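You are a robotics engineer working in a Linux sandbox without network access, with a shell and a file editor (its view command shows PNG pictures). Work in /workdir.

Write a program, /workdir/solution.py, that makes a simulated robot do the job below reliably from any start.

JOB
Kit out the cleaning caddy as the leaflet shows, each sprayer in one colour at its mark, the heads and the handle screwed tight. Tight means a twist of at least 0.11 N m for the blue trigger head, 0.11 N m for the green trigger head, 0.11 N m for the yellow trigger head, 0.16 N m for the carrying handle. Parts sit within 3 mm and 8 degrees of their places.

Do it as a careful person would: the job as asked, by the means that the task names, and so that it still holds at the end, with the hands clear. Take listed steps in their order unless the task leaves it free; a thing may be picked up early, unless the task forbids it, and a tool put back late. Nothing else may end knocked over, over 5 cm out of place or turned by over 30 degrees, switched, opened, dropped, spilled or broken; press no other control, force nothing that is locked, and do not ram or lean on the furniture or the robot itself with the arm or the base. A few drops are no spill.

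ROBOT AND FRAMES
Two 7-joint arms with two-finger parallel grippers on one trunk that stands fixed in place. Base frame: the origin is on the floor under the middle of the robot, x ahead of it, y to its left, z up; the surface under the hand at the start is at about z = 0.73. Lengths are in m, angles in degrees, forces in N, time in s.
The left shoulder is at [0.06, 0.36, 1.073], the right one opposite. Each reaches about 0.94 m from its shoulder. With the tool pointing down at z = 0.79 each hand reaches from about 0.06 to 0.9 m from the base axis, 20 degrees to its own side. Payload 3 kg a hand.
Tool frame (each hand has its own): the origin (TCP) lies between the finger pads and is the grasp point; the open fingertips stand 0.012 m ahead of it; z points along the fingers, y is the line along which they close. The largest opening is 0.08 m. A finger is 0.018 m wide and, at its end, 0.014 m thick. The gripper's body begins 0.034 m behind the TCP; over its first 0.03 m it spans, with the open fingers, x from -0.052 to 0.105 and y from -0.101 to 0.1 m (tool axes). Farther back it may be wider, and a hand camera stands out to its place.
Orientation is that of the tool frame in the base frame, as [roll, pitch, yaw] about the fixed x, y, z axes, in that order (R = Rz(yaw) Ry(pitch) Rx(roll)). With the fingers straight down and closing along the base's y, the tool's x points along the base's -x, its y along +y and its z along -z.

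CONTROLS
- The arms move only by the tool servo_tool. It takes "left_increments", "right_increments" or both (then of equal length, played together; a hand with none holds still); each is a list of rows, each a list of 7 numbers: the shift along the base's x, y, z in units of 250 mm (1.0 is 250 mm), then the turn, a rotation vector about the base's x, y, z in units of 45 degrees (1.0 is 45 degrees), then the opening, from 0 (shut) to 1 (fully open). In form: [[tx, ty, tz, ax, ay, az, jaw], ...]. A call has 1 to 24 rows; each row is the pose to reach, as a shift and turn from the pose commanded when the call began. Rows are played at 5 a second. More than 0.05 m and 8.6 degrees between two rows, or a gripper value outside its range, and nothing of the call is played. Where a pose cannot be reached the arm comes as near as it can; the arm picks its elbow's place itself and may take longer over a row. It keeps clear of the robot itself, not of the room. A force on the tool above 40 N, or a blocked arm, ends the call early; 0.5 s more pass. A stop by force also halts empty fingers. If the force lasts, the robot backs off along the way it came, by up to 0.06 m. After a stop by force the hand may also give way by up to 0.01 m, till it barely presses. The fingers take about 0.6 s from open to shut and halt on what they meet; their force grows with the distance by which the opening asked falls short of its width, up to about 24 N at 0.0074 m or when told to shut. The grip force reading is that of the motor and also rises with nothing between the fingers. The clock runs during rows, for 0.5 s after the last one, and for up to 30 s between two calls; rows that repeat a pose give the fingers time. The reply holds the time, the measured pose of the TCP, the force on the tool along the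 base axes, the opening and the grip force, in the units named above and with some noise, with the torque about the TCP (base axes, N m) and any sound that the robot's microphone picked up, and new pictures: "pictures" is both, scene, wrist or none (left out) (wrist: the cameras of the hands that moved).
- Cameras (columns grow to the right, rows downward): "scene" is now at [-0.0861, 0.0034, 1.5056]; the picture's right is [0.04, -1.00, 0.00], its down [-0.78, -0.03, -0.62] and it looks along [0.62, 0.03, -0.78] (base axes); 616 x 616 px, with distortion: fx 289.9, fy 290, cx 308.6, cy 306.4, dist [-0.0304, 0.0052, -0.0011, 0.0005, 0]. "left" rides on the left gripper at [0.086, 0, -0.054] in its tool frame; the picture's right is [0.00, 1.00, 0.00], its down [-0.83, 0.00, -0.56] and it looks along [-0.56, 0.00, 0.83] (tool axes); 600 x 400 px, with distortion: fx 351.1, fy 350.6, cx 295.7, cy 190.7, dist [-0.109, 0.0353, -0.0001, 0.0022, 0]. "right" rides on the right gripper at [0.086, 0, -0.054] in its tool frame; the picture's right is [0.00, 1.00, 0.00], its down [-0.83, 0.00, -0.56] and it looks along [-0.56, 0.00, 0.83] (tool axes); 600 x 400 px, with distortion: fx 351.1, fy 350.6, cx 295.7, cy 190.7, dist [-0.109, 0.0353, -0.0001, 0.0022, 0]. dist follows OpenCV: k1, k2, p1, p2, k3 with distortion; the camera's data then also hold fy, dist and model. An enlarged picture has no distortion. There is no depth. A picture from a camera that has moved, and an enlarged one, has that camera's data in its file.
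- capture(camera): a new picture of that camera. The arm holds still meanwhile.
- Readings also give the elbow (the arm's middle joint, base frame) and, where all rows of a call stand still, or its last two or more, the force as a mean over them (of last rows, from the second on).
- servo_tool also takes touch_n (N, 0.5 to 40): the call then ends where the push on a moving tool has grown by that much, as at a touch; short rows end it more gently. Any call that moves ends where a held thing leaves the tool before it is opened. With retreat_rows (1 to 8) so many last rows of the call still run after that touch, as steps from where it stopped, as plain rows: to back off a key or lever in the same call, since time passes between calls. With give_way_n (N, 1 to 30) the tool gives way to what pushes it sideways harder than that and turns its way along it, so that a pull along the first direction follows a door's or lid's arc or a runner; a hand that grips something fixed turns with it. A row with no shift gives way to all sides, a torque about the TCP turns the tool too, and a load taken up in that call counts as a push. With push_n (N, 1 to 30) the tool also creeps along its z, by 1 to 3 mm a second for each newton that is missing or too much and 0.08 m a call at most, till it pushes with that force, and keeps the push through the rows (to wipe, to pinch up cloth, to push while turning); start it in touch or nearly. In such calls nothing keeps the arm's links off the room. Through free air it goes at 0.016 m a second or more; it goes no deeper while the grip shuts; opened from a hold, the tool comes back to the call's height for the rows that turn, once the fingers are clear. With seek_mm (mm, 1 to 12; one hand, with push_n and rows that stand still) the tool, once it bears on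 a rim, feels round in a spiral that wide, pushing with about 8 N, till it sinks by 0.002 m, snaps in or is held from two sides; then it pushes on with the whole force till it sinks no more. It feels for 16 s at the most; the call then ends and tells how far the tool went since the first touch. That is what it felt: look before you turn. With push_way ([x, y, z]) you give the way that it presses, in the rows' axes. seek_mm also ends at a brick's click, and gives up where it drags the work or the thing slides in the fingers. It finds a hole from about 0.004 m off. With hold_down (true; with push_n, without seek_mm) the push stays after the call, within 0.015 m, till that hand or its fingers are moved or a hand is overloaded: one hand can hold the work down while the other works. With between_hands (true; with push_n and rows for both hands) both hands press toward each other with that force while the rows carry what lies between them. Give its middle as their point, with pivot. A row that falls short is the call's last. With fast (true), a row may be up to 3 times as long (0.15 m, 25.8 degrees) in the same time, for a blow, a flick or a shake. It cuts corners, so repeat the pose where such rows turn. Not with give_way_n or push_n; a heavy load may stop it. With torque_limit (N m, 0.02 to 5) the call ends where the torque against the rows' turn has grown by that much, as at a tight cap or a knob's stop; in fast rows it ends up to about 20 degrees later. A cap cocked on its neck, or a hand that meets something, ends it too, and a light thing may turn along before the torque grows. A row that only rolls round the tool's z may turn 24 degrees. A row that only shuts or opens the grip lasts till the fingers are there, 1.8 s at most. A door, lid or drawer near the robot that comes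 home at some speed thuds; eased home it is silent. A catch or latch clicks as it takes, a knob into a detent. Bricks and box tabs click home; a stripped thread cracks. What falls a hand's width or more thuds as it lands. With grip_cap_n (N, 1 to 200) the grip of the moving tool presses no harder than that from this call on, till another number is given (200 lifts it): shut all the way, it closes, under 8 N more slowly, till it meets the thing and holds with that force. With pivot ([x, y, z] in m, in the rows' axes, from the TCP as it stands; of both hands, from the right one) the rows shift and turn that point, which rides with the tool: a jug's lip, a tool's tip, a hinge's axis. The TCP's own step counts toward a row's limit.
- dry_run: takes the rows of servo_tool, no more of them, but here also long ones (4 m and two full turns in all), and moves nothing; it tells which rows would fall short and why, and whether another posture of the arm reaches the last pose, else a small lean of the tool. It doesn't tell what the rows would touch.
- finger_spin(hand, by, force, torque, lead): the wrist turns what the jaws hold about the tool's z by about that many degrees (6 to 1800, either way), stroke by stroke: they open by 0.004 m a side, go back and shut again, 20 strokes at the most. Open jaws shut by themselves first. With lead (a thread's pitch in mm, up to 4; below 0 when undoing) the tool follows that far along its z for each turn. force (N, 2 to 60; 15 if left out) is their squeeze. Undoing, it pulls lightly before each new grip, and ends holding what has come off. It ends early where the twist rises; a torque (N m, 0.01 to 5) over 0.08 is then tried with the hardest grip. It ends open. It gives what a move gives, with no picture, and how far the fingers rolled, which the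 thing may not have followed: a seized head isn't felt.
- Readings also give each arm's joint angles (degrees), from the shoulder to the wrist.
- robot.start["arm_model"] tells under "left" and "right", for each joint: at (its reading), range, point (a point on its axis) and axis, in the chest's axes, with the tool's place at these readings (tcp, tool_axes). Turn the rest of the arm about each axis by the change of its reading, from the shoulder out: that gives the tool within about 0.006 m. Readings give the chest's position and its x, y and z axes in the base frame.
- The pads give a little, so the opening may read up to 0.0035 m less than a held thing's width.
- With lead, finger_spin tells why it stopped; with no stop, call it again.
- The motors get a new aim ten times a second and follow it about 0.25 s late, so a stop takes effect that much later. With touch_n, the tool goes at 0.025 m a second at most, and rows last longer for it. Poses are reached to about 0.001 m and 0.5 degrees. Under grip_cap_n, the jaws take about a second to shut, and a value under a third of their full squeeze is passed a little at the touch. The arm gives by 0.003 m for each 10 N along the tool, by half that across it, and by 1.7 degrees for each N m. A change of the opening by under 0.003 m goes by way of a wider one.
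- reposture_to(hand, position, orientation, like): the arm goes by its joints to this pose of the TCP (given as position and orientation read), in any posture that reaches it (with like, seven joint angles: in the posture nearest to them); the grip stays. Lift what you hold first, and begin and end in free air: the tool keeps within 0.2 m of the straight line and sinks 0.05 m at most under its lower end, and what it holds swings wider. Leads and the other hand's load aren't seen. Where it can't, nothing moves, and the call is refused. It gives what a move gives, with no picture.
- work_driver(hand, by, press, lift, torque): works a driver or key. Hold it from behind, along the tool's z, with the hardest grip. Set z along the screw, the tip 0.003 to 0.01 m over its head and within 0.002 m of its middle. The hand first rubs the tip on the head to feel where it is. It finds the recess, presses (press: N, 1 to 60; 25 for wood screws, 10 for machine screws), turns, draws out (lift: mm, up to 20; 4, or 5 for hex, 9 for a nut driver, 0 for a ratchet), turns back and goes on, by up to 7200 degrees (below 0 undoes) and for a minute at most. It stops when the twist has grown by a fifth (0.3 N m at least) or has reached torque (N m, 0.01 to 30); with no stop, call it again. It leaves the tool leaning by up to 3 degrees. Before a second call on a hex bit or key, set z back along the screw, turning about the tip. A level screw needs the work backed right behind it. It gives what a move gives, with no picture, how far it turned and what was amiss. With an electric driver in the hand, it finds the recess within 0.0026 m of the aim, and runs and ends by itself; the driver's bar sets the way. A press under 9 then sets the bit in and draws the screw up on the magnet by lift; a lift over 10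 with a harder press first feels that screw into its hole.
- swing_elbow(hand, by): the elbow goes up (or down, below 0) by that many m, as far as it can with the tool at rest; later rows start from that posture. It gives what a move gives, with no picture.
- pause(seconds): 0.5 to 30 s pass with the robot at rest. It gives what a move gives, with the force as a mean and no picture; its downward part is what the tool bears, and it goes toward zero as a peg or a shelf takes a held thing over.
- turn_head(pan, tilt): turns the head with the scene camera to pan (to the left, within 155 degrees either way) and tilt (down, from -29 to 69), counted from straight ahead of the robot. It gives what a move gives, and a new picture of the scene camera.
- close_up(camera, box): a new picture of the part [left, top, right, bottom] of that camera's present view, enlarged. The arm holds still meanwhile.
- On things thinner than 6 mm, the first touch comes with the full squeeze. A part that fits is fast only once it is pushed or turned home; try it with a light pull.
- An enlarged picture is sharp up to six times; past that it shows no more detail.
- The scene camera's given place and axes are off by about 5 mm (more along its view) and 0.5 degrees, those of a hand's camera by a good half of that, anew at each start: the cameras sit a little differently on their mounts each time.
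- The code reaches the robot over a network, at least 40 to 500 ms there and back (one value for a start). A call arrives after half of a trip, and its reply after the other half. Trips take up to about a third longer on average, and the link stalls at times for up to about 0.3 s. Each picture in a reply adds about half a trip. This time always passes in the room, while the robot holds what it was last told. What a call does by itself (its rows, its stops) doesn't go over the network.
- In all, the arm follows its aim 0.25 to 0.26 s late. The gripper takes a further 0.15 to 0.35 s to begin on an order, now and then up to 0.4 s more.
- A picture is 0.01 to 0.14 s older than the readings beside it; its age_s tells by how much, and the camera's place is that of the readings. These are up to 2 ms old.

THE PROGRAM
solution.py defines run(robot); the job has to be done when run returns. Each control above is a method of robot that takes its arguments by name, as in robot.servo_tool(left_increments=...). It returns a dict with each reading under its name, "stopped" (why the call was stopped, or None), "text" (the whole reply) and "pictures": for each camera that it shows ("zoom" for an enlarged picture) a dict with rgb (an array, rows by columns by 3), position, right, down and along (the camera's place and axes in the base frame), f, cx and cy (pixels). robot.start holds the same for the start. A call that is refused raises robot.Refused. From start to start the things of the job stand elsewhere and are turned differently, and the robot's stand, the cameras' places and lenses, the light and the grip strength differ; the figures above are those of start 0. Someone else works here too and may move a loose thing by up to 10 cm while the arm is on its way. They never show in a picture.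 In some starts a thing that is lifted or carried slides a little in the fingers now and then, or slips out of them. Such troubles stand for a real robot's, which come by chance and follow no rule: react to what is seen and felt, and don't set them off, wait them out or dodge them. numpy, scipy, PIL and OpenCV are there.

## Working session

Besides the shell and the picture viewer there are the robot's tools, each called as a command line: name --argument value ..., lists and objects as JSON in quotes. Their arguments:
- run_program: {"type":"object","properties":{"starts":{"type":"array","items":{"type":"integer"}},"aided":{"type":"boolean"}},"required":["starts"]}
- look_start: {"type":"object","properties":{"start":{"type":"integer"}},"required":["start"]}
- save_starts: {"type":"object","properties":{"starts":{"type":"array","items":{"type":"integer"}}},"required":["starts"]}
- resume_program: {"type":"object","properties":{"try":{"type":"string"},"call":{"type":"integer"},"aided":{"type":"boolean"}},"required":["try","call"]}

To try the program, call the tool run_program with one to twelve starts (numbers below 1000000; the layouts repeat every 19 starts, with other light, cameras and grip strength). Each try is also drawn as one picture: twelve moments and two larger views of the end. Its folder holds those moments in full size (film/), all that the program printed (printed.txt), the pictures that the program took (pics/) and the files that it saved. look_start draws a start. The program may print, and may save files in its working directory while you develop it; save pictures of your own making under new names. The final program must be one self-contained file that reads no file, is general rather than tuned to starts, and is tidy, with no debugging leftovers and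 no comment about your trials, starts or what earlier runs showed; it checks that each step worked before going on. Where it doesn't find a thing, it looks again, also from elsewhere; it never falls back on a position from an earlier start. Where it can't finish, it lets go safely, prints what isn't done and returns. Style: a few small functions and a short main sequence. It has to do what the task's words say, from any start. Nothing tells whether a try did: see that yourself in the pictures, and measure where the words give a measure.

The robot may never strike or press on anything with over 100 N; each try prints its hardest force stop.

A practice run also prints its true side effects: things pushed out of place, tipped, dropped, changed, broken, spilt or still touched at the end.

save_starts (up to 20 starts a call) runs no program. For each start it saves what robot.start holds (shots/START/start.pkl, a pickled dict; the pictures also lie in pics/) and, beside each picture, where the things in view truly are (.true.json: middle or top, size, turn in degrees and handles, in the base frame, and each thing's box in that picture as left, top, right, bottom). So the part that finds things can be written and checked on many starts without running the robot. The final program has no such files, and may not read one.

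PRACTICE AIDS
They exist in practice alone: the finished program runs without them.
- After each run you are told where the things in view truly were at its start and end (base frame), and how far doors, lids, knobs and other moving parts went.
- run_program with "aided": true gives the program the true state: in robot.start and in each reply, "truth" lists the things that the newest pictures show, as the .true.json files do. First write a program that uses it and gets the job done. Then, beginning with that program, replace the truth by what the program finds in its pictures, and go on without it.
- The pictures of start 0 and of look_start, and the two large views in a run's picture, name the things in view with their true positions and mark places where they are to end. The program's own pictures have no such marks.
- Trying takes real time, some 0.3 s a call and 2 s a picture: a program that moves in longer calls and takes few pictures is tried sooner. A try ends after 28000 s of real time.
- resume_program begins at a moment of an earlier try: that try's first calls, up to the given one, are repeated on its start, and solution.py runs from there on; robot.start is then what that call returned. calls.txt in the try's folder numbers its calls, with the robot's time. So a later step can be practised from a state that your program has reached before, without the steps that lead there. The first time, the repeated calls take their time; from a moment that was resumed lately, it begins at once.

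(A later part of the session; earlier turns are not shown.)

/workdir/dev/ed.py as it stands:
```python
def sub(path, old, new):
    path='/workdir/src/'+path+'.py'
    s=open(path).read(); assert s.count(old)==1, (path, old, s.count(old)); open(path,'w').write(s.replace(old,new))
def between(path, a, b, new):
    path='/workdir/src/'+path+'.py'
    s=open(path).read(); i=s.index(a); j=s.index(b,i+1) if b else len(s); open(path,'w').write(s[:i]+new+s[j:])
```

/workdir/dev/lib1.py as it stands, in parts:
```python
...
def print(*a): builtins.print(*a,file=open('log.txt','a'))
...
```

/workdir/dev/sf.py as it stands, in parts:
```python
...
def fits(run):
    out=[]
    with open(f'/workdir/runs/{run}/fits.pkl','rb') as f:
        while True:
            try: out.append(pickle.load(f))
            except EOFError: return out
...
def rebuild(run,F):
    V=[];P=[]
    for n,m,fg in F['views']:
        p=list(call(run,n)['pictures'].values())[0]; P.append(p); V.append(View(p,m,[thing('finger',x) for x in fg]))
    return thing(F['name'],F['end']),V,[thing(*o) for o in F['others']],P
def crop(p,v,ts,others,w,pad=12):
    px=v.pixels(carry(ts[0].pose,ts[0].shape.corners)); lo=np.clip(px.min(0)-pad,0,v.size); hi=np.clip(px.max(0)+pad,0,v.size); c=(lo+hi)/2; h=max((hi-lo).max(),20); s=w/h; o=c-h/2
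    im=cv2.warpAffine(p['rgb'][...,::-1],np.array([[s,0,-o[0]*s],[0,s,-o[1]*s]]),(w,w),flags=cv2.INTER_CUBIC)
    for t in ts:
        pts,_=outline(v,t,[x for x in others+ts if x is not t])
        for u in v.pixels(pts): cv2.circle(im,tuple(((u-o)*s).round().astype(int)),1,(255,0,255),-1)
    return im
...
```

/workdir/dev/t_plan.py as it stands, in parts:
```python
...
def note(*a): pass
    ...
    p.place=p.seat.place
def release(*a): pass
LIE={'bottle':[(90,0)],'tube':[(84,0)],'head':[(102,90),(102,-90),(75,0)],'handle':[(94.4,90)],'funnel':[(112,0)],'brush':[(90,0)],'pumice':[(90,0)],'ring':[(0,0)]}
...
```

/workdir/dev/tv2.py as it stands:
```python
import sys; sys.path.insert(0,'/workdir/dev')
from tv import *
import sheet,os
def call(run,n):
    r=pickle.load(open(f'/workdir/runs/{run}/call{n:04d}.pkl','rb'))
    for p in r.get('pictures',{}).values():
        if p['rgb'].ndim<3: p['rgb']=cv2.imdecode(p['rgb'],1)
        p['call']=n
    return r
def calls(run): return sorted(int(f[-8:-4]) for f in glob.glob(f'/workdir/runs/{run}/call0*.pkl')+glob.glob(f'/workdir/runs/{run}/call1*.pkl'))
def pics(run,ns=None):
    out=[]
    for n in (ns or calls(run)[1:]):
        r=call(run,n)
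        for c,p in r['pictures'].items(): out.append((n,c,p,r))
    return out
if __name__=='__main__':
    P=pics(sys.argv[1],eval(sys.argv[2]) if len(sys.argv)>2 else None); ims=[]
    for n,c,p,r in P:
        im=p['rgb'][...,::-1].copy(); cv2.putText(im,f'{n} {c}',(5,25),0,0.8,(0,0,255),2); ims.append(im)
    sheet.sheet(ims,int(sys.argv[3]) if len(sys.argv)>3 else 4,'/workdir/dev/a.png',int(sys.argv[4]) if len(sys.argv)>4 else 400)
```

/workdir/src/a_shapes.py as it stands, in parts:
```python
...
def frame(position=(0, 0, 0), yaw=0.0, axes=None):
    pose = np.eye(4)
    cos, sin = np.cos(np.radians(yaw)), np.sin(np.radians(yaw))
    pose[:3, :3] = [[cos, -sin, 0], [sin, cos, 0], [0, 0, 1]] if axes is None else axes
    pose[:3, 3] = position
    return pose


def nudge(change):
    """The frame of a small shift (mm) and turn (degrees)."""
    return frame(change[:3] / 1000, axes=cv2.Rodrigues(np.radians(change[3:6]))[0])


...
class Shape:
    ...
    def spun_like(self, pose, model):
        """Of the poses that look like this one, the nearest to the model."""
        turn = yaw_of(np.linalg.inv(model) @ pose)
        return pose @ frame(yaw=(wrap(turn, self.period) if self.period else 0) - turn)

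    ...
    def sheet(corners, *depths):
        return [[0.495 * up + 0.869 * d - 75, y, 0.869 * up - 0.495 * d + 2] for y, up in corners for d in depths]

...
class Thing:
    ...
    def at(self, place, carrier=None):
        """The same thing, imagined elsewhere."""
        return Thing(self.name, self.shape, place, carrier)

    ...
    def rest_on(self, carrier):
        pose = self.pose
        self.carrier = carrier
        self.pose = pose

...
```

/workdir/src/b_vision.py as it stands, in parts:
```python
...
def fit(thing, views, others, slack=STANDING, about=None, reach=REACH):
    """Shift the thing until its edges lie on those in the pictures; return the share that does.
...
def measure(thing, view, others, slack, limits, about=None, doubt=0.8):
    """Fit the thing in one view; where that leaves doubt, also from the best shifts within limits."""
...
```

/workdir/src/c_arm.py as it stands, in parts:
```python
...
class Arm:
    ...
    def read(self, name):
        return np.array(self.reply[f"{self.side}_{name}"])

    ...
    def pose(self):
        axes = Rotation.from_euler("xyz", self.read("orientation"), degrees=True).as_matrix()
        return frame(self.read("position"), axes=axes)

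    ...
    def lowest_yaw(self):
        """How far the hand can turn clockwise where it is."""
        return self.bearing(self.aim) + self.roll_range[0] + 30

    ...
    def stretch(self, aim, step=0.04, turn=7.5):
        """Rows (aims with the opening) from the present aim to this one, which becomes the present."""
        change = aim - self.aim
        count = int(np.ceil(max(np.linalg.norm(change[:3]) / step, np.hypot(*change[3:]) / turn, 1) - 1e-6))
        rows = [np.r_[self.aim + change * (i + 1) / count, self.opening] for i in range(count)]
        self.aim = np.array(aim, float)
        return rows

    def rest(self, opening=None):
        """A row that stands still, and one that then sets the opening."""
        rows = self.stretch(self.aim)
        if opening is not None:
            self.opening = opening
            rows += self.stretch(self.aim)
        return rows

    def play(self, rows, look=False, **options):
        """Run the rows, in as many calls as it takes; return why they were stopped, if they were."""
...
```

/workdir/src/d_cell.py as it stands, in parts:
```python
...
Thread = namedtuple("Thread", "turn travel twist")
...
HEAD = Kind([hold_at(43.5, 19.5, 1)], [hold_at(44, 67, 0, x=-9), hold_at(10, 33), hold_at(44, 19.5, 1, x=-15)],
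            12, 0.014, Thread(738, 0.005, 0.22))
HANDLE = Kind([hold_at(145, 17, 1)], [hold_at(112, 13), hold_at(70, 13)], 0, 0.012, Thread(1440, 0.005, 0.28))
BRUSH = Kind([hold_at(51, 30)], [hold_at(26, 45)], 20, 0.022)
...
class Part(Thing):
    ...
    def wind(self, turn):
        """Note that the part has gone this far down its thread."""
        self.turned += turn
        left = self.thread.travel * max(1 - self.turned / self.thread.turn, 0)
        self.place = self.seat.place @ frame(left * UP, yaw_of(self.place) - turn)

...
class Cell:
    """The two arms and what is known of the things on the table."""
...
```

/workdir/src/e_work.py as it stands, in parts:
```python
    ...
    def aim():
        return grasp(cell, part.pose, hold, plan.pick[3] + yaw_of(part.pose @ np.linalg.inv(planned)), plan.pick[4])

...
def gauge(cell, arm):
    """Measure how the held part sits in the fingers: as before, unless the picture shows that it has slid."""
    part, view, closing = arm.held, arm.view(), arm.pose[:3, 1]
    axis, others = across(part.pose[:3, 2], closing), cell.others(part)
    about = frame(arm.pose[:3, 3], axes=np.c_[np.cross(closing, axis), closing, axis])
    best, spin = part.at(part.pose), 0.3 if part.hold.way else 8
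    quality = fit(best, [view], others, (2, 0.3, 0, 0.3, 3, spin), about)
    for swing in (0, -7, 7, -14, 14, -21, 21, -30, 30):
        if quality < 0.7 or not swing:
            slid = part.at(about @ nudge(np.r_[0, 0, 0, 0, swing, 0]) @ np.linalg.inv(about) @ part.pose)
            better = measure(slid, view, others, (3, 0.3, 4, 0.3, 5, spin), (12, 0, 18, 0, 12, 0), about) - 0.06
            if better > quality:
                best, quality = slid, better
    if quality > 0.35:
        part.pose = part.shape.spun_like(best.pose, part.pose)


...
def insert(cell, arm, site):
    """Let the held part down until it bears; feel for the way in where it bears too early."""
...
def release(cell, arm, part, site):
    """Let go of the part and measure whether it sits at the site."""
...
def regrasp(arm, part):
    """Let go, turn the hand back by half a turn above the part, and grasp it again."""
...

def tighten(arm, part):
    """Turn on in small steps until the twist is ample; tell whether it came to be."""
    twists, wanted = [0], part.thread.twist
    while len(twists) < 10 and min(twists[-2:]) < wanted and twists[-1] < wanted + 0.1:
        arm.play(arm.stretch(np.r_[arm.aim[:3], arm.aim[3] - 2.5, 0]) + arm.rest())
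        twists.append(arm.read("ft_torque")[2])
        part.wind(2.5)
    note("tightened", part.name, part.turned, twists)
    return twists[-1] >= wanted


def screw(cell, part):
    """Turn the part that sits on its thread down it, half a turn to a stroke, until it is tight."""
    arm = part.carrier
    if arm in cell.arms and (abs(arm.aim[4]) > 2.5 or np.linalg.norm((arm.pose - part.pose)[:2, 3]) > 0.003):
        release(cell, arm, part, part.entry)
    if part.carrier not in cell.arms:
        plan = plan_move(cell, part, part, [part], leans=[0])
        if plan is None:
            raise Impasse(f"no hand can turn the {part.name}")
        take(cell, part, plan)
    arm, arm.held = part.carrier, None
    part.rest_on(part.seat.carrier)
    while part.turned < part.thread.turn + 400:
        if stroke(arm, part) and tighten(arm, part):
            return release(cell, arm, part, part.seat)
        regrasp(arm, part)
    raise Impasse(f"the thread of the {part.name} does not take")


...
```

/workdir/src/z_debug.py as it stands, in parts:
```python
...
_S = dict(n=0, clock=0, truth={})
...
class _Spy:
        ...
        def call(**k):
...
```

```bash
cd /workdir; python - <<'E'
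import sys; sys.path.insert(0,'dev')
from ed import *
sub('e_work','''    part.rest_on(part.seat.carrier)
    while''','''    part.rest_on(part.seat.carrier)
    arm.play(arm.stretch(np.r_[arm.aim[:4], 0]), push_n=4)
    while''')
sub('e_work','''            return release(cell, arm, part, part.seat)
        regrasp(arm, part)''','''            return release(cell, arm, part, part.seat)
        if arm.aim[3] < arm.lowest_yaw() + 90:
            regrasp(arm, part)''')
sub('e_work','''        screw(cell, part)
    todo.remove(part)''','''        screw(cell, part)
    part.place = part.shape.spun_like(part.place, part.seat.place)
    todo.remove(part)''')
between('e_work','def tighten(arm, part):','def screw(','''def tighten(arm, part):
    """Turn on in small steps until the twist is ample; tell whether it came to be."""
    twists = [0, 0]
    while len(twists) < 12:
        arm.play(arm.stretch(np.r_[arm.aim[:3], arm.aim[3] - 2.5, 0]) + arm.rest())
        twists.append(arm.read("ft_torque")[2])
        part.wind(2.5)
        if np.mean(twists[-2:]) > part.thread.twist:
            note("tightened", part.name, part.turned, twists)
            return True
        if len(twists) > 4 and max(twists[-3:]) < 0.06:
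            break
    note("not tightened", part.name, part.turned, twists)
    return False


''')
sub('d_cell','Thread(738, 0.005, 0.22)','Thread(736, 0.005, 0.2)')
sub('d_cell','Thread(1440, 0.005, 0.28)','Thread(1439, 0.005, 0.225)')
E
cat > dev/t_gauge.py <<'E'
import sys; sys.path.insert(0,'/workdir/dev')
from sf import *
import time
exec(src('d_cell','e_work'))
np.set_printoptions(precision=1,suppress=True,linewidth=200)
class A: pass
def regauge(run,F,pre=np.zeros(6)):
    t,V,O,P=rebuild(run,F); arm=A(); r=call(run,F['views'][0][0]); side='left' if 'left_increments' in r['args'][1] else 'right'
    arm.pose=frame(r[side+'_position'],axes=Rotation.from_euler('xyz',r[side+'_orientation'],degrees=True).as_matrix())
    t.pose=F['about']@nudge(pre)@np.linalg.inv(F['about'])@F['start']; t.hold=A(); t.hold.way=1 if F['slack'][5]<1 else None
    arm.held=t; arm.view=lambda:V[0]; cell=A(); cell.others=lambda p:O
    gauge(cell,arm); d=np.linalg.inv(F['about'])@t.pose@np.linalg.inv(F['start'])@F['about']
    foot=(t.pose-F['start'])[:3,3]*1000
    return np.r_[d[0,3]*1000,d[2,3]*1000,np.degrees(cv2.Rodrigues(d[:3,:3])[0][1,0])],foot,fit(t.at(t.pose),V,O,(0.1,)*6)
def inhand(run): return [F for F in fits(run) if len(F['slack'])==6 and F['slack'][1]==0.3 and F['slack'][2]==0]
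if __name__=='__main__':
    for F in inhand('020_start102'):
        if F['name']=='handle': t0=time.time(); print(F['n'],*regauge('020_start102',F),time.time()-t0)
    rng=np.random.default_rng(0); seen=set()
    for run in sys.argv[1:]:
      for F in inhand(run):
        k=(run,F['name'].split()[-1] if 'tube' not in F['name'] else 'tube')
        if k in seen: continue
        seen.add(k); base=regauge(run,F); errs=[]
        for i in range(5):
            pre=np.array([rng.uniform(-6,6),0,rng.uniform(-3,10),0,rng.uniform(-20,20),0]); r=regauge(run,F,pre); errs.append(np.linalg.norm(r[1]-base[1]))
        print(run[4:],k[1],'base',base[0],f'{base[2]:.2f}','foot errs',np.array(errs),flush=True)
E
python dev/t_gauge.py 020_start100 020_start103
```

```text
169 [ -0.6   7.9 -18.2] [-44.8  -1.3  15.4] 0.5216091275215149 1.450303554534912
170 [ -2.1  11.9 -27.1] [-64.3  -2.2  27.7] 0.5759714245796204 1.0377118587493896
171 [ -1.   12.3 -26.7] [-63.3  -1.9  26.4] 0.5230762362480164 1.067091703414917
start100 bottle base [0.3 0.  0.2] 0.91 foot errs [0.6 0.4 0.5 0.5 0.5]
start100 ring base [ 0.  -0.  -2.6] 0.73 foot errs [0.1 0.1 0.1 0.1 0.1]
start100 tube base [0.9 0.  0.3] 0.88 foot errs [9.8 9.1 2.4 5.3 0.7]
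start100 head base [-0.4  0.  -0.3] 0.81 foot errs [0.  1.  0.9 0.9 0.1]
start100 handle base [-0.8  0.7 -0.1] 0.80 foot errs [0.2 0.2 0.2 0.4 0.2]
start100 brush base [-0.3  0.  -0.2] 0.84 foot errs [0.8 0.7 0.6 0.6 0.7]
start100 pumice base [ 0.5 -0.   1.1] 0.99 foot errs [1.  0.7 0.4 1.  0.9]
start100 funnel base [0.6 0.  0.8] 0.91 foot errs [0.5 0.3 0.4 0.6 0.3]
start103 bottle base [ 0.1 -0.  -0.3] 0.96 foot errs [0.5 0.4 0.4 1.  0.5]
start103 ring base [-0.7  0.  -2.1] 0.77 foot errs [0.9 0.7 1.3 0.5 0.9]
start103 tube base [-0.3 -0.  -0.2] 0.98 foot errs [ 0.3 15.5  2.2  2.4  2.2]
start103 head base [-0.  0.  0.] 0.91 foot errs [0.4 0.4 0.3 0.4 0.3]
start103 handle base [-0.7  1.  -0.3] 0.86 foot errs [0.1 0.1 0.5 0.  0. ]
start103 brush base [0.  0.  0.1] 0.87 foot errs [0.5 0.4 0.4 0.5 0.6]
start103 pumice base [-0.5 -0.   0.2] 1.00 foot errs [0.1 0.  0.1 0.1 0.1]
start103 funnel base [ 0.3  0.  -0.2] 0.78 foot errs [15.2  0.2  0.2  0.1  0.2]
```

```bash
cd /workdir; cat > dev/x.py <<'E'
import sys; sys.path.insert(0,'/workdir/dev')
from t_gauge import *
run='020_start102'; ims=[]
F=[F for F in inhand(run) if F['name']=='handle'][0]
for sw in (-6,-9,-12,-15,-18):
  for slack in ((3,0.3,4,0.3,5,0.3),(3,1,4,3,5,2)):
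    t,V,O,P=rebuild(run,F); t.pose=F['about']@nudge(np.r_[0,0,0,0,sw,0])@np.linalg.inv(F['about'])@F['start']
    q=fit(t,V,O,slack,F['about']); d=np.linalg.inv(F['about'])@t.pose@np.linalg.inv(F['start'])@F['about']
    print(sw,f'{q:.2f}',d[:3,3]*1000,np.degrees(cv2.Rodrigues(d[:3,:3])[0][:,0]))
    if sw in(-9,-15): ims.append(crop(P[0],V[0],[t],O,400))
sheet.sheet(ims,4,'/workdir/dev/a.png',400)
E
python dev/x.py
```

```text
-6 0.32 [-0.   0.1  1.9] [-0.  -4.   0.1]
-6 0.50 [-0.6  0.3  3.2] [-1.8 -4.8 -0.2]
-9 0.31 [0.5 0.  2.4] [-0.  -6.8  0.1]
-9 0.42 [0.4 0.1 2.3] [-1.6 -6.2  0.2]
-12 0.25 [-0.7  0.   2. ] [  0.1 -13.7   0. ]
-12 0.25 [-0.3  0.1  1.2] [  0.2 -14.1   0.3]
-15 0.27 [-0.1  0.1  1.7] [  0.2 -15.2   0. ]
-15 0.31 [-0.   0.2  0.9] [  0.3 -15.3   0.2]
-18 0.28 [-1.4 -0.   1.7] [  0.1 -19.4   0. ]
-18 0.33 [-0.6 -0.1  0.1] [  0.3 -19.8   0.8]
```

View /workdir/dev/a.png

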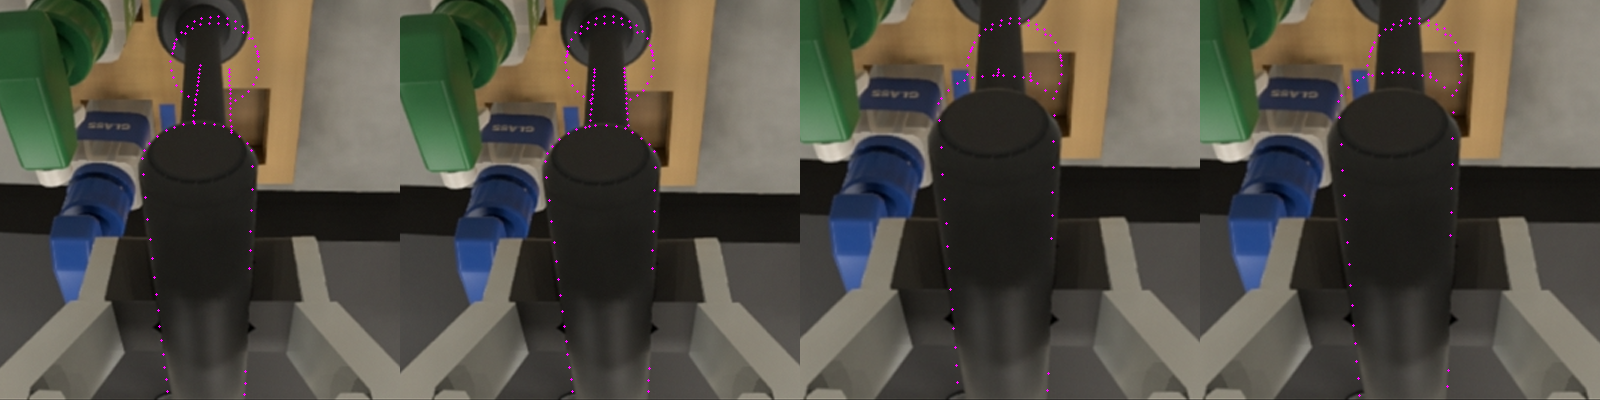

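```bash
cd /workdir; cat > dev/x.py <<'E'
import sys; sys.path.insert(0,'/workdir/dev')
from t_gauge import *
ims=[]
for run in ('020_start102','020_start100','020_start101','020_start103'):
  for F in [F for F in inhand(run) if F['name']=='handle']:
    t,V,O,P=rebuild(run,F); t.pose=F['start']
    q=fit(t,V,O,(2,0.3,0,3,3,1),F['about']); d=np.linalg.inv(F['about'])@t.pose@np.linalg.inv(F['start'])@F['about']
    print(run,F['n'],f"{F['q']:.2f} {q:.2f}",d[:3,3]*1000,np.degrees(cv2.Rodrigues(d[:3,:3])[0][:,0]),(t.pose-F['start'])[:3,3]*1000)
    if run.endswith('102'): ims.append(crop(P[0],V[0],[t],O,400))
sheet.sheet(ims,3,'/workdir/dev/a.png',400)
E
python dev/x.py
```

```text
020_start102 169 0.27 0.79 [-0.5 -0.1  0. ] [-2.1  0.2 -0.6] [1.  5.4 0.1]
020_start102 170 0.27 0.82 [-0.1 -0.2  0. ] [-2.1  0.2 -0.4] [0.5 5.5 0.1]
020_start102 171 0.41 0.89 [-0.3 -0.1 -0. ] [-2.1 -0.2  0. ] [-0.3  5.4  0.1]
020_start100 188 0.75 0.77 [-0.2 -0.1  0. ] [ 0.3 -0.   0. ] [-0.1 -0.6  0. ]
020_start100 189 0.85 0.86 [ 0.3 -0.1  0. ] [-0.   0.2  0.3] [0.3 0.1 0. ]
020_start101 226 0.86 0.87 [-0.3  0.2  0. ] [ 0.1 -0.1 -0.2] [-0.  -0.5  0. ]
020_start101 227 0.84 0.85 [ 0.1 -0.2  0. ] [-0.  0. -0.] [-0.1  0.3  0. ]
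020_start103 164 0.80 0.82 [ 0.1 -0.  -0. ] [-0.1 -0.2 -0.1] [0.3 0.5 0. ]
020_start103 165 0.93 0.94 [0.3 0.1 0. ] [ 0.  -0.  -0.1] [-0.1  0.4  0. ]
```

View /workdir/dev/a.png

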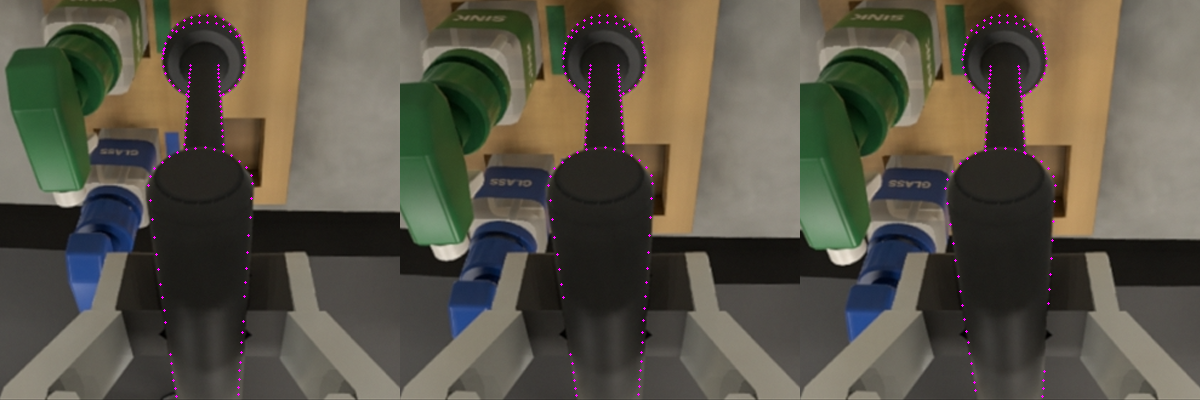

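```bash
cd /workdir; python - <<'E'
import sys; sys.path.insert(0,'dev')
from ed import *
between('e_work','    best, spin = part.at(part.pose)','    if quality > 0.35:','''    best, spin = part.at(part.pose), 0.3 if part.hold.way else 8
    quality = fit(best, [view], others, (2, 0.3, 0, 1, 3, spin), about)
    for swing in (0, -8, 8, -16, 16):
        if quality < 0.7 or not swing:
            slid = part.at(about @ nudge(np.r_[0, 0, 0, 0, swing, 0]) @ np.linalg.inv(about) @ part.pose)
            better = measure(slid, view, others, (3, 0.3, 4, 2, 5, spin), (12, 0, 18, 5, 12, 0), about) - 0.06
            if better > quality:
                best, quality = slid, better
''')
s=open('dev/t_gauge.py').read()
s=s[:s.index("if __name__")]+'''if __name__=='__main__':
    rng=np.random.default_rng(0); import collections; E=collections.defaultdict(list); B=collections.defaultdict(list)
    for run in sys.argv[1:]:
      seen=set()
      for F in inhand(run):
        k=F['name'].split()[-1] if 'tube' not in F['name'] else 'tube'
        if F['name'] in seen: continue
        seen.add(F['name']); base=regauge(run,F); B[k].append(np.linalg.norm(base[1][:2]))
        if np.linalg.norm(base[1])>2: print(run[4:],F['n'],k,'base',base[0],base[1],f'{base[2]:.2f}',flush=True)
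        for i in range(2 if k in('bottle','ring','head') else 5):
            pre=np.array([rng.uniform(-5,5),0,rng.uniform(-2,8),rng.uniform(-5,5)*(k=='handle'),rng.uniform(-15,15),0]); r=regauge(run,F,pre); E[k].append(np.linalg.norm((r[1]-base[1])[:2]))
    for k in E: print(k,'base',np.sort(B[k])[::-1][:4],'synthetic',len(E[k]),np.sort(E[k])[::-1][:8])
'''
open('dev/t_gauge.py','w').write(s)
E
export OMP_NUM_THREADS=1 OPENBLAS_NUM_THREADS=1; python dev/t_gauge.py 020_start100 020_start103 > dev/o1.txt & python dev/t_gauge.py 020_start101 020_start102 > dev/o2.txt; wait; cat dev/o1.txt dev/o2.txt
```

```text
start100 160 head base [-1.7  0.   1.4] [ 0.5  2.8 -0. ] 0.93
bottle base [0.9 0.9 0.6 0.6] synthetic 12 [0.1 0.  0.  0.  0.  0.  0.  0. ]
ring base [0.9 0.7 0.5 0.4] synthetic 12 [0.9 0.8 0.5 0.4 0.4 0.4 0.3 0.2]
tube base [1.6 1.5 1.  0.6] synthetic 30 [7.7 6.9 6.9 5.3 5.2 5.1 5.  4.9]
head base [2.9 0.9 0.5 0.3] synthetic 12 [7.7 5.2 1.6 1.4 1.1 0.5 0.3 0.2]
handle base [0.6 0.5] synthetic 10 [0.5 0.4 0.4 0.4 0.4 0.4 0.3 0.3]
brush base [0.4 0.4] synthetic 10 [0.6 0.3 0.2 0.1 0.1 0.1 0.1 0.1]
pumice base [0.7 0.3] synthetic 10 [0.5 0.4 0.4 0.3 0.3 0.3 0.  0. ]
funnel base [0.4 0.2] synthetic 10 [7.1 0.9 0.3 0.1 0.1 0.1 0.1 0.1]
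start101 141 head base [-0.6 -1.2  0.8] [ 2.2 -2.3 -1.4] 0.79
start102 169 handle base [-0.5  0.   0.3] [1.  5.4 0.1] 0.80
bottle base [1.5 0.7 0.4 0.4] synthetic 12 [0.1 0.  0.  0.  0.  0.  0.  0. ]
ring base [1.3 1.2 0.4 0.4] synthetic 12 [1.5 1.2 0.6 0.4 0.3 0.3 0.1 0.1]
tube base [1.6 1.2 1.  0.8] synthetic 30 [14.   8.5  5.4  4.3  2.7  2.2  1.8  1.6]
head base [3.2 0.5 0.5 0.5] synthetic 12 [1.9 1.7 1.3 1.2 0.7 0.4 0.3 0.3]
handle base [5.5 0.5] synthetic 10 [1.1 1.1 0.6 0.5 0.3 0.3 0.3 0.2]
brush base [0.5] synthetic 5 [0.5 0.5 0.4 0.3 0.1]
funnel base [1.4] synthetic 5 [0.7 0.4 0.3 0.2 0. ]
pumice base [0.5] synthetic 5 [0.3 0.2 0.2 0.2 0.1]
```

```bash
cd /workdir; cat >> src/z_debug.py <<'E'
DROPS = 0
_travel = Cell.travel
def _travel2(self, arm, goal, *first, look=False):
    if "rng" not in _S:
        _S["rng"] = np.random.default_rng(int(abs(self.robot.start["pictures"]["scene"]["f"]) * 1e4) + int(abs(self.robot.start["left_position"][0]) * 1e4))
        _S["drop"] = list(_S["rng"].choice(KINDS, DROPS, replace=False)); _S["skip"] = {k: _S["rng"].integers(3) if k in ("bottle", "ring", "tube", "head") else 0 for k in KINDS}
    kind = arm.held and ("tube" if "tube" in arm.held.name else arm.held.name.split()[-1])
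    if first and kind in _S["drop"]:
        _S["skip"][kind] -= 1
        if _S["skip"][kind] < 0:
            _S["drop"].remove(kind)
            def play(rows, look=False, **o):
                del arm.play
                k = _S["rng"].integers(3, max(4, len(rows) - 5)); w = min(arm.read("opening") + 0.012, 0.08)
                note("HARNESS", arm.held.name, k, len(rows), rows[k][:5])
                arm.play(rows[:k] + [np.r_[r[:5], w] for r in rows[k:k + 4]]); arm.play(arm.rest(0.0))
                return "test drop"
            arm.play = play
    return _travel(self, arm, goal, *first, look=look)
Cell.travel = _travel2
KINDS = ["bottle", "ring", "tube", "head", "handle", "brush", "pumice", "funnel"]
E
cat > build.sh <<'E'
#!/bin/bash
cd /workdir
cat src/a_shapes.py src/b_vision.py src/c_arm.py src/d_cell.py src/e_work.py src/z_debug.py > solution.py
if [ -n "$1" ]; then echo "RESUME = ('$1', $2)" >> solution.py; fi
if [ -n "$D" ]; then echo "DROPS = $D" >> solution.py; fi
if [ -n "$K" ]; then echo "KINDS = '$K'.split()" >> solution.py; fi
python -m pyflakes solution.py 2>/dev/null | grep -v "redefinition\|multiple imports"; python -c "import solution"
E
D=4 ./build.sh; sed -i 's/^def release(\*a): pass/def release(*a): pass\ndef recover(*a): pass/' dev/t_plan.py
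(export OMP_NUM_THREADS=1 OPENBLAS_NUM_THREADS=1; nohup nice python dev/t_plan.py "range(0,19,3)" 1 > dev/o3.txt 2>&1 &)
```

```text
(no output)
```

run_program --starts '[104,105,106,107,108,109,110,111]' --aided true

```text
start 104: the program ran to its end; ended at 468 s after 144 calls; force stops 0; side effects: none; picture: runs/021_start104/film.png
truly, at the start (base frame, m): cleaning caddy middle [0.563, 0.003, 0.751], turned -87.0 degrees; blue-banded bottle middle [0.476, 0.22, 0.782], turned 144.0 degrees; blue neck ring middle [0.453, 0.369, 0.734], turned 7.0 degrees; dip tube middle [0.588, 0.396, 0.797], turned -60.0 degrees; green-banded bottle middle [0.369, 0.271, 0.782], turned -62.0 degrees; green neck ring middle [0.43, 0.07, 0.734], turned 22.0 degrees; dip tube middle [0.613, 0.353, 0.797], turned -60.0 degrees; yellow-banded bottle middle [0.699, 0.031, 0.782], turned 76.0 degrees; yellow neck ring middle [0.38, -0.023, 0.734], turned 44.0 degrees; dip tube middle [0.638, 0.309, 0.797], turned -60.0 degrees; pumice block middle [0.795, -0.415, 0.748], turned 32.0 degrees; round scrubbing brush middle [0.517, -0.319, 0.76], turned 163.0 degrees; small orange funnel middle [0.405, -0.103, 0.759], turned -79.0 degrees; blue trigger head middle [0.437, -0.226, 0.756], turned -70.0 degrees; green trigger head middle [0.401, -0.414, 0.756], turned 158.0 degrees; yellow trigger head middle [0.355, -0.33, 0.756], turned 86.0 degrees
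truly, at the end (base frame, m): cleaning caddy middle [0.563, 0.003, 0.751], turned -87.0 degrees; blue-banded bottle middle [0.599, 0.105, 0.79], turned 92.0 degrees; blue neck ring middle [0.599, 0.105, 0.82], turned 7.0 degrees; dip tube middle [0.588, 0.396, 0.797], turned -60.0 degrees; green-banded bottle middle [0.602, 0.005, 0.79], turned -88.0 degrees; green neck ring middle [0.602, 0.005, 0.82], turned 26.0 degrees; dip tube middle [0.789, 0.194, 0.738], turned -70.0 degrees; yellow-banded bottle middle [0.607, -0.095, 0.79], turned 93.0 degrees; yellow neck ring middle [0.607, -0.095, 0.82], turned 50.0 degrees; dip tube middle [0.6, 0.105, 0.803], turned -57.0 degrees; pumice block middle [0.795, -0.415, 0.748], turned 32.0 degrees; round scrubbing brush middle [0.517, -0.319, 0.76], turned 163.0 degrees; small orange funnel middle [0.405, -0.103, 0.759], turned -79.0 degrees; blue trigger head middle [0.437, -0.226, 0.756], turned -70.0 degrees; green trigger head middle [0.401, -0.414, 0.756], turned 158.0 degrees; yellow trigger head middle [0.355, -0.33, 0.756], turned 86.0 degrees
Setback: test drop.
Stopped: the dip tube of the green bottle is nowhere to be seen. Not done: dip tube of the green bottle, dip tube of the yellow bottle, blue trigger head, green trigger head, yellow trigger head, handle, brush, pumice, funnel.

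start 105: the program ran to its end; ended at 341 s after 107 calls; force stops 0; side effects: none; picture: runs/021_start105/film.png
truly, at the start (base frame, m): cleaning caddy middle [0.589, -0.071, 0.751], turned 8.0 degrees; blue-banded bottle middle [0.608, 0.083, 0.782], turned 82.0 degrees; blue neck ring middle [0.597, 0.451, 0.734], turned -128.0 degrees; dip tube middle [0.767, 0.215, 0.797], turned -118.0 degrees; green-banded bottle middle [0.89, 0.275, 0.782], turned -110.0 degrees; green neck ring middle [0.512, 0.115, 0.734], turned 146.0 degrees; dip tube middle [0.744, 0.171, 0.797], turned -118.0 degrees; yellow-banded bottle middle [0.707, 0.311, 0.782], turned 95.0 degrees; yellow neck ring middle [0.485, 0.198, 0.734], turned 54.0 degrees; dip tube middle [0.721, 0.126, 0.797], turned -118.0 degrees; pumice block middle [0.685, -0.348, 0.748], turned 1.0 degrees; round scrubbing brush middle [0.472, -0.448, 0.76], turned 170.0 degrees; small orange funnel middle [0.677, -0.222, 0.759], turned -113.0 degrees; blue trigger head middle [0.484, -0.338, 0.756], turned -17.0 degrees; green trigger head middle [0.686, -0.5, 0.756], turned 24.0 degrees; yellow trigger head middle [0.555, -0.26, 0.756], turned -34.0 degrees
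truly, at the end (base frame, m): cleaning caddy middle [0.589, -0.071, 0.751], turned 8.0 degrees; blue-banded bottle middle [0.484, -0.045, 0.79], turned 98.0 degrees; blue neck ring middle [0.484, -0.045, 0.82], turned -122.0 degrees; dip tube middle [0.682, -0.015, 0.803], turned -111.0 degrees; green-banded bottle middle [0.584, -0.032, 0.79], turned -172.0 degrees; green neck ring middle [0.585, -0.032, 0.82], turned 151.0 degrees; dip tube middle [0.585, -0.032, 0.803], turned -111.0 degrees; yellow-banded bottle middle [0.682, -0.016, 0.79], turned 98.0 degrees; yellow neck ring middle [0.682, -0.016, 0.82], turned 50.0 degrees; dip tube middle [0.666, 0.153, 0.738], turned -161.0 degrees; pumice block middle [0.685, -0.348, 0.748], turned 1.0 degrees; round scrubbing brush middle [0.472, -0.448, 0.76], turned 170.0 degrees; small orange funnel middle [0.677, -0.222, 0.759], turned -113.0 degrees; blue trigger head middle [0.484, -0.338, 0.756], turned -17.0 degrees; green trigger head middle [0.686, -0.5, 0.756], turned 24.0 degrees; yellow trigger head middle [0.555, -0.26, 0.756], turned -34.0 degrees
Setback: test drop.
Stopped: there is no room to grasp the dip tube of the blue bottle. Not done: dip tube of the blue bottle, blue trigger head, green trigger head, yellow trigger head, handle, brush, pumice, funnel.

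start 106: the program ran to its end; ended at 568 s after 161 calls; force stops 0; side effects: none; picture: runs/021_start106/film.png
truly, at the start (base frame, m): cleaning caddy middle [0.471, -0.085, 0.751], turned 30.0 degrees; blue-banded bottle middle [0.561, 0.181, 0.782], turned 2.0 degrees; blue neck ring middle [0.351, 0.306, 0.734], turned -85.0 degrees; dip tube middle [0.48, 0.244, 0.797], turned -91.0 degrees; green-banded bottle middle [0.261, 0.171, 0.782], turned 92.0 degrees; green neck ring middle [0.32, 0.125, 0.734], turned -87.0 degrees; dip tube middle [0.479, 0.194, 0.797], turned -91.0 degrees; yellow-banded bottle middle [0.587, 0.275, 0.782], turned -28.0 degrees; yellow neck ring middle [0.259, 0.107, 0.734], turned 151.0 degrees; dip tube middle [0.479, 0.144, 0.797], turned -91.0 degrees; pumice block middle [0.638, -0.448, 0.748], turned 11.0 degrees; round scrubbing brush middle [0.434, -0.274, 0.76], turned 89.0 degrees; small orange funnel middle [0.42, -0.452, 0.759], turned 94.0 degrees; blue trigger head middle [0.332, -0.365, 0.756], turned 159.0 degrees; green trigger head middle [0.286, -0.468, 0.756], turned -8.0 degrees; yellow trigger head middle [0.239, -0.159, 0.756], turned -93.0 degrees
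truly, at the end (base frame, m): cleaning caddy middle [0.471, -0.085, 0.751], turned 30.0 degrees; blue-banded bottle middle [0.364, -0.101, 0.79], turned 30.0 degrees; blue neck ring middle [0.364, -0.101, 0.82], turned -85.0 degrees; dip tube middle [0.48, 0.244, 0.797], turned -91.0 degrees; green-banded bottle middle [0.451, -0.051, 0.79], turned 120.0 degrees; green neck ring middle [0.452, -0.051, 0.82], turned -85.0 degrees; dip tube middle [0.479, 0.194, 0.797], turned -91.0 degrees; yellow-banded bottle middle [0.538, 0.0, 0.79], turned -61.0 degrees; yellow neck ring middle [0.538, -0.001, 0.82], turned 149.0 degrees; dip tube middle [0.479, 0.144, 0.797], turned -68.0 degrees; pumice block middle [0.638, -0.448, 0.748], turned 11.0 degrees; round scrubbing brush middle [0.434, -0.274, 0.76], turned 89.0 degrees; small orange funnel middle [0.42, -0.452, 0.759], turned 94.0 degrees; blue trigger head middle [0.332, -0.365, 0.756], turned 159.0 degrees; green trigger head middle [0.286, -0.468, 0.756], turned -8.0 degrees; yellow trigger head middle [0.239, -0.159, 0.756], turned -93.0 degrees
Setback: test drop.
Setback: the yellow neck ring has moved.
Setback: the yellow neck ring has moved.
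Setback: test drop.
Stopped: the dip tube of the blue bottle is nowhere to be seen. Not done: dip tube of the blue bottle, dip tube of the green bottle, dip tube of the yellow bottle, blue trigger head, green trigger head, yellow trigger head, handle, brush, pumice, funnel.

start 107: the program ran to its end; ended at 594 s after 174 calls; force stops 0; side effects: caddy head blue on the floor; picture: runs/021_start107/film.png
truly, at the start (base frame, m): cleaning caddy middle [0.645, -0.006, 0.751], turned 25.0 degrees; blue-banded bottle middle [0.478, 0.211, 0.782], turned 18.0 degrees; blue neck ring middle [0.43, 0.069, 0.734], turned 108.0 degrees; dip tube middle [0.676, 0.293, 0.797], turned -98.0 degrees; green-banded bottle middle [0.504, 0.328, 0.782], turned 160.0 degrees; green neck ring middle [0.514, 0.471, 0.734], turned 39.0 degrees; dip tube middle [0.669, 0.244, 0.797], turned -98.0 degrees; yellow-banded bottle middle [0.767, 0.304, 0.782], turned 131.0 degrees; yellow neck ring middle [0.418, 0.325, 0.734], turned -178.0 degrees; dip tube middle [0.662, 0.194, 0.797], turned -98.0 degrees; pumice block middle [0.59, -0.312, 0.748], turned -109.0 degrees; round scrubbing brush middle [0.564, -0.408, 0.76], turned 82.0 degrees; small orange funnel middle [0.515, -0.272, 0.759], turned 19.0 degrees; blue trigger head middle [0.398, -0.273, 0.756], turned -24.0 degrees; green trigger head middle [0.439, -0.385, 0.756], turned -23.0 degrees; yellow trigger head middle [0.48, -0.18, 0.756], turned 10.0 degrees
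truly, at the end (base frame, m): cleaning caddy middle [0.645, -0.006, 0.751], turned 25.0 degrees; blue-banded bottle middle [0.536, -0.012, 0.79], turned 25.0 degrees; blue neck ring middle [0.536, -0.013, 0.82], turned 105.0 degrees; dip tube middle [0.719, 0.074, 0.803], turned -94.0 degrees; green-banded bottle middle [0.627, 0.031, 0.79], turned 115.0 degrees; green neck ring middle [0.627, 0.031, 0.82], turned 35.0 degrees; dip tube middle [0.627, 0.031, 0.803], turned -95.0 degrees; yellow-banded bottle middle [0.719, 0.074, 0.79], turned 115.0 degrees; yellow neck ring middle [0.719, 0.074, 0.82], turned -173.0 degrees; dip tube middle [0.536, -0.013, 0.803], turned -96.0 degrees; pumice block middle [0.59, -0.312, 0.748], turned -109.0 degrees; round scrubbing brush middle [0.564, -0.408, 0.76], turned 82.0 degrees; small orange funnel middle [0.515, -0.272, 0.759], turned 19.0 degrees; blue trigger head middle [0.994, -0.337, 0.015], turned 82.0 degrees; green trigger head middle [0.439, -0.385, 0.756], turned -23.0 degrees; yellow trigger head middle [0.48, -0.18, 0.756], turned 10.0 degrees
Setback: test drop.
Setback: test drop.
Setback: the blue trigger head cannot be lined up.
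Stopped: the blue trigger head is nowhere to be seen. Not done: blue trigger head, green trigger head, yellow trigger head, handle, brush, pumice, funnel.

start 108: the program ran to its end; ended at 387 s after 128 calls; force stops 0; side effects: none; picture: runs/021_start108/film.png
truly, at the start (base frame, m): cleaning caddy middle [0.45, -0.05, 0.751], turned -90.0 degrees; blue-banded bottle middle [0.264, 0.015, 0.782], turned 2.0 degrees; blue neck ring middle [0.332, -0.002, 0.734], turned -148.0 degrees; dip tube middle [0.596, 0.265, 0.797], turned -96.0 degrees; green-banded bottle middle [0.458, 0.162, 0.782], turned 125.0 degrees; green neck ring middle [0.261, -0.077, 0.734], turned 63.0 degrees; dip tube middle [0.59, 0.215, 0.797], turned -96.0 degrees; yellow-banded bottle middle [0.598, -0.019, 0.782], turned -176.0 degrees; yellow neck ring middle [0.314, 0.09, 0.734], turned 56.0 degrees; dip tube middle [0.585, 0.165, 0.797], turned -96.0 degrees; pumice block middle [0.58, -0.158, 0.748], turned 175.0 degrees; round scrubbing brush middle [0.331, -0.535, 0.76], turned -72.0 degrees; small orange funnel middle [0.631, -0.251, 0.759], turned -162.0 degrees; blue trigger head middle [0.514, -0.409, 0.756], turned 51.0 degrees; green trigger head middle [0.279, -0.316, 0.756], turned -122.0 degrees; yellow trigger head middle [0.426, -0.273, 0.756], turned 113.0 degrees
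truly, at the end (base frame, m): cleaning caddy middle [0.45, -0.05, 0.751], turned -90.0 degrees; blue-banded bottle middle [0.49, 0.049, 0.79], turned 0.0 degrees; blue neck ring middle [0.491, 0.049, 0.82], turned -149.0 degrees; dip tube middle [0.641, -0.01, 0.738], turned 56.0 degrees; green-banded bottle middle [0.489, -0.051, 0.79], turned 90.0 degrees; green neck ring middle [0.489, -0.051, 0.82], turned 60.0 degrees; dip tube middle [0.489, -0.051, 0.803], turned -90.0 degrees; yellow-banded bottle middle [0.49, -0.15, 0.79], turned 180.0 degrees; yellow neck ring middle [0.49, -0.15, 0.82], turned 40.0 degrees; dip tube middle [0.49, 0.049, 0.803], turned -90.0 degrees; pumice block middle [0.401, 0.241, 0.748], turned 175.0 degrees; round scrubbing brush middle [0.331, -0.535, 0.76], turned -72.0 degrees; small orange funnel middle [0.631, -0.251, 0.759], turned -162.0 degrees; blue trigger head middle [0.514, -0.409, 0.756], turned 51.0 degrees; green trigger head middle [0.279, -0.316, 0.756], turned -122.0 degrees; yellow trigger head middle [0.426, -0.273, 0.756], turned 113.0 degrees
Setback: test drop.
Setback: test drop.
Stopped: there is no room to grasp the dip tube of the yellow bottle. Not done: dip tube of the yellow bottle, blue trigger head, green trigger head, yellow trigger head, handle, brush, pumice, funnel.

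start 109: the program ran to its end; ended at 447 s after 118 calls; force stops 0; side effects: none; picture: runs/021_start109/film.png
truly, at the start (base frame, m): cleaning caddy middle [0.532, -0.072, 0.751], turned -89.0 degrees; blue-banded bottle middle [0.329, 0.278, 0.782], turned 8.0 degrees; blue neck ring middle [0.38, -0.038, 0.734], turned 153.0 degrees; dip tube middle [0.58, 0.289, 0.797], turned -95.0 degrees; green-banded bottle middle [0.387, 0.413, 0.782], turned 109.0 degrees; green neck ring middle [0.666, 0.01, 0.734], turned 38.0 degrees; dip tube middle [0.576, 0.239, 0.797], turned -95.0 degrees; yellow-banded bottle middle [0.73, 0.385, 0.782], turned 26.0 degrees; yellow neck ring middle [0.343, 0.094, 0.734], turned 114.0 degrees; dip tube middle [0.572, 0.189, 0.797], turned -95.0 degrees; pumice block middle [0.7, -0.267, 0.748], turned 169.0 degrees; round scrubbing brush middle [0.496, -0.502, 0.76], turned 163.0 degrees; small orange funnel middle [0.674, -0.347, 0.759], turned -85.0 degrees; blue trigger head middle [0.445, -0.383, 0.756], turned -48.0 degrees; green trigger head middle [0.333, -0.493, 0.756], turned 121.0 degrees; yellow trigger head middle [0.435, -0.286, 0.756], turned -162.0 degrees
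truly, at the end (base frame, m): cleaning caddy middle [0.532, -0.072, 0.751], turned -89.0 degrees; blue-banded bottle middle [0.33, 0.277, 0.782], turned 8.0 degrees; blue neck ring middle [0.38, -0.038, 0.734], turned 153.0 degrees; dip tube middle [0.58, 0.289, 0.797], turned -95.0 degrees; green-banded bottle middle [0.387, 0.413, 0.782], turned 109.0 degrees; green neck ring middle [0.666, 0.01, 0.734], turned 38.0 degrees; dip tube middle [0.576, 0.239, 0.797], turned -95.0 degrees; yellow-banded bottle middle [0.73, 0.385, 0.782], turned 26.0 degrees; yellow neck ring middle [0.343, 0.094, 0.734], turned 114.0 degrees; dip tube middle [0.572, 0.189, 0.797], turned -95.0 degrees; pumice block middle [0.7, -0.267, 0.748], turned 169.0 degrees; round scrubbing brush middle [0.496, -0.502, 0.76], turned 163.0 degrees; small orange funnel middle [0.674, -0.347, 0.759], turned -85.0 degrees; blue trigger head middle [0.445, -0.383, 0.756], turned -48.0 degrees; green trigger head middle [0.333, -0.493, 0.756], turned 121.0 degrees; yellow trigger head middle [0.435, -0.286, 0.756], turned -162.0 degrees
Setback: test drop.
Setback: the arm fell short.
Stopped: the blue bottle is nowhere to be seen. Not done: blue bottle, green bottle, yellow bottle, blue neck ring, green neck ring, yellow neck ring, dip tube of the blue bottle, dip tube of the green bottle, dip tube of the yellow bottle, blue trigger head, green trigger head, yellow trigger head, handle, brush, pumice, funnel.

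start 110: the program ran to its end; ended at 303 s after 87 calls; force stops 0; side effects: none; picture: runs/021_start110/film.png
truly, at the start (base frame, m): cleaning caddy middle [0.467, -0.018, 0.751], turned -160.0 degrees; blue-banded bottle middle [0.543, 0.167, 0.782], turned 74.0 degrees; blue neck ring middle [0.403, 0.323, 0.734], turned 180.0 degrees; dip tube middle [0.54, 0.35, 0.797], turned -90.0 degrees; green-banded bottle middle [0.368, 0.526, 0.782], turned 105.0 degrees; green neck ring middle [0.341, 0.2, 0.734], turned -41.0 degrees; dip tube middle [0.54, 0.3, 0.797], turned -90.0 degrees; yellow-banded bottle middle [0.416, 0.233, 0.782], turned -133.0 degrees; yellow neck ring middle [0.679, 0.237, 0.734], turned -59.0 degrees; dip tube middle [0.54, 0.25, 0.797], turned -90.0 degrees; pumice block middle [0.481, -0.33, 0.748], turned -156.0 degrees; round scrubbing brush middle [0.49, -0.207, 0.76], turned -129.0 degrees; small orange funnel middle [0.66, -0.387, 0.759], turned -7.0 degrees; blue trigger head middle [0.302, -0.332, 0.756], turned 50.0 degrees; green trigger head middle [0.432, -0.42, 0.756], turned -30.0 degrees; yellow trigger head middle [0.371, -0.217, 0.756], turned 100.0 degrees
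truly, at the end (base frame, m): cleaning caddy middle [0.467, -0.018, 0.751], turned -160.0 degrees; blue-banded bottle middle [0.574, -0.022, 0.79], turned 20.0 degrees; blue neck ring middle [0.574, -0.022, 0.82], turned -180.0 degrees; dip tube middle [0.54, 0.35, 0.797], turned -90.0 degrees; green-banded bottle middle [0.48, -0.057, 0.79], turned 110.0 degrees; green neck ring middle [0.48, -0.056, 0.82], turned -37.0 degrees; dip tube middle [0.54, 0.3, 0.797], turned -90.0 degrees; yellow-banded bottle middle [0.387, -0.09, 0.79], turned -160.0 degrees; yellow neck ring middle [0.679, 0.237, 0.734], turned -59.0 degrees; dip tube middle [0.54, 0.25, 0.797], turned -90.0 degrees; pumice block middle [0.481, -0.33, 0.748], turned -156.0 degrees; round scrubbing brush middle [0.49, -0.207, 0.76], turned -129.0 degrees; small orange funnel middle [0.66, -0.387, 0.759], turned -7.0 degrees; blue trigger head middle [0.302, -0.332, 0.756], turned 50.0 degrees; green trigger head middle [0.432, -0.42, 0.756], turned -30.0 degrees; yellow trigger head middle [0.371, -0.217, 0.756], turned 100.0 degrees
Setback: test drop.
Setback: test drop.
Setback: the green neck ring has slid too far in the fingers.
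Stopped: there is no room to put the green neck ring down. Not done: green neck ring, yellow neck ring, dip tube of the blue bottle, dip tube of the green bottle, dip tube of the yellow bottle, blue trigger head, green trigger head, yellow trigger head, handle, brush, pumice, funnel.

start 111: the program ran to its end; ended at 181 s after 52 calls; force stops 0; side effects: none; picture: runs/021_start111/film.png
truly, at the start (base frame, m): cleaning caddy middle [0.586, -0.078, 0.751], turned -66.0 degrees; blue-banded bottle middle [0.36, 0.168, 0.782], turned 109.0 degrees; blue neck ring middle [0.404, 0.008, 0.734], turned -169.0 degrees; dip tube middle [0.64, 0.25, 0.797], turned -90.0 degrees; green-banded bottle middle [0.527, 0.342, 0.782], turned -96.0 degrees; green neck ring middle [0.39, -0.091, 0.734], turned -95.0 degrees; dip tube middle [0.64, 0.2, 0.797], turned -90.0 degrees; yellow-banded bottle middle [0.48, 0.192, 0.782], turned -28.0 degrees; yellow neck ring middle [0.387, 0.257, 0.734], turned 132.0 degrees; dip tube middle [0.64, 0.15, 0.797], turned -90.0 degrees; pumice block middle [0.601, -0.458, 0.748], turned -180.0 degrees; round scrubbing brush middle [0.758, -0.465, 0.76], turned -100.0 degrees; small orange funnel middle [0.572, -0.297, 0.759], turned -9.0 degrees; blue trigger head middle [0.514, -0.36, 0.756], turned 0.0 degrees; green trigger head middle [0.409, -0.449, 0.756], turned -135.0 degrees; yellow trigger head middle [0.365, -0.187, 0.756], turned 84.0 degrees
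truly, at the end (base frame, m): cleaning caddy middle [0.586, -0.078, 0.751], turned -66.0 degrees; blue-banded bottle middle [0.581, 0.029, 0.79], turned 114.0 degrees; blue neck ring middle [0.404, 0.008, 0.734], turned -169.0 degrees; dip tube middle [0.64, 0.25, 0.797], turned -90.0 degrees; green-banded bottle middle [0.723, -0.031, 0.752], turned 16.0 degrees; green neck ring middle [0.39, -0.091, 0.734], turned -95.0 degrees; dip tube middle [0.64, 0.2, 0.797], turned -90.0 degrees; yellow-banded bottle middle [0.664, -0.152, 0.79], turned -66.0 degrees; yellow neck ring middle [0.387, 0.257, 0.734], turned 132.0 degrees; dip tube middle [0.64, 0.15, 0.797], turned -90.0 degrees; pumice block middle [0.601, -0.458, 0.748], turned -180.0 degrees; round scrubbing brush middle [0.758, -0.465, 0.76], turned -100.0 degrees; small orange funnel middle [0.572, -0.297, 0.759], turned -9.0 degrees; blue trigger head middle [0.514, -0.36, 0.756], turned 0.0 degrees; green trigger head middle [0.409, -0.449, 0.756], turned -135.0 degrees; yellow trigger head middle [0.365, -0.187, 0.756], turned 84.0 degrees
Setback: test drop.
Stopped: there is no room to grasp the green bottle. Not done: green bottle, blue neck ring, green neck ring, yellow neck ring, dip tube of the blue bottle, dip tube of the green bottle, dip tube of the yellow bottle, blue trigger head, green trigger head, yellow trigger head, handle, brush, pumice, funnel.
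```

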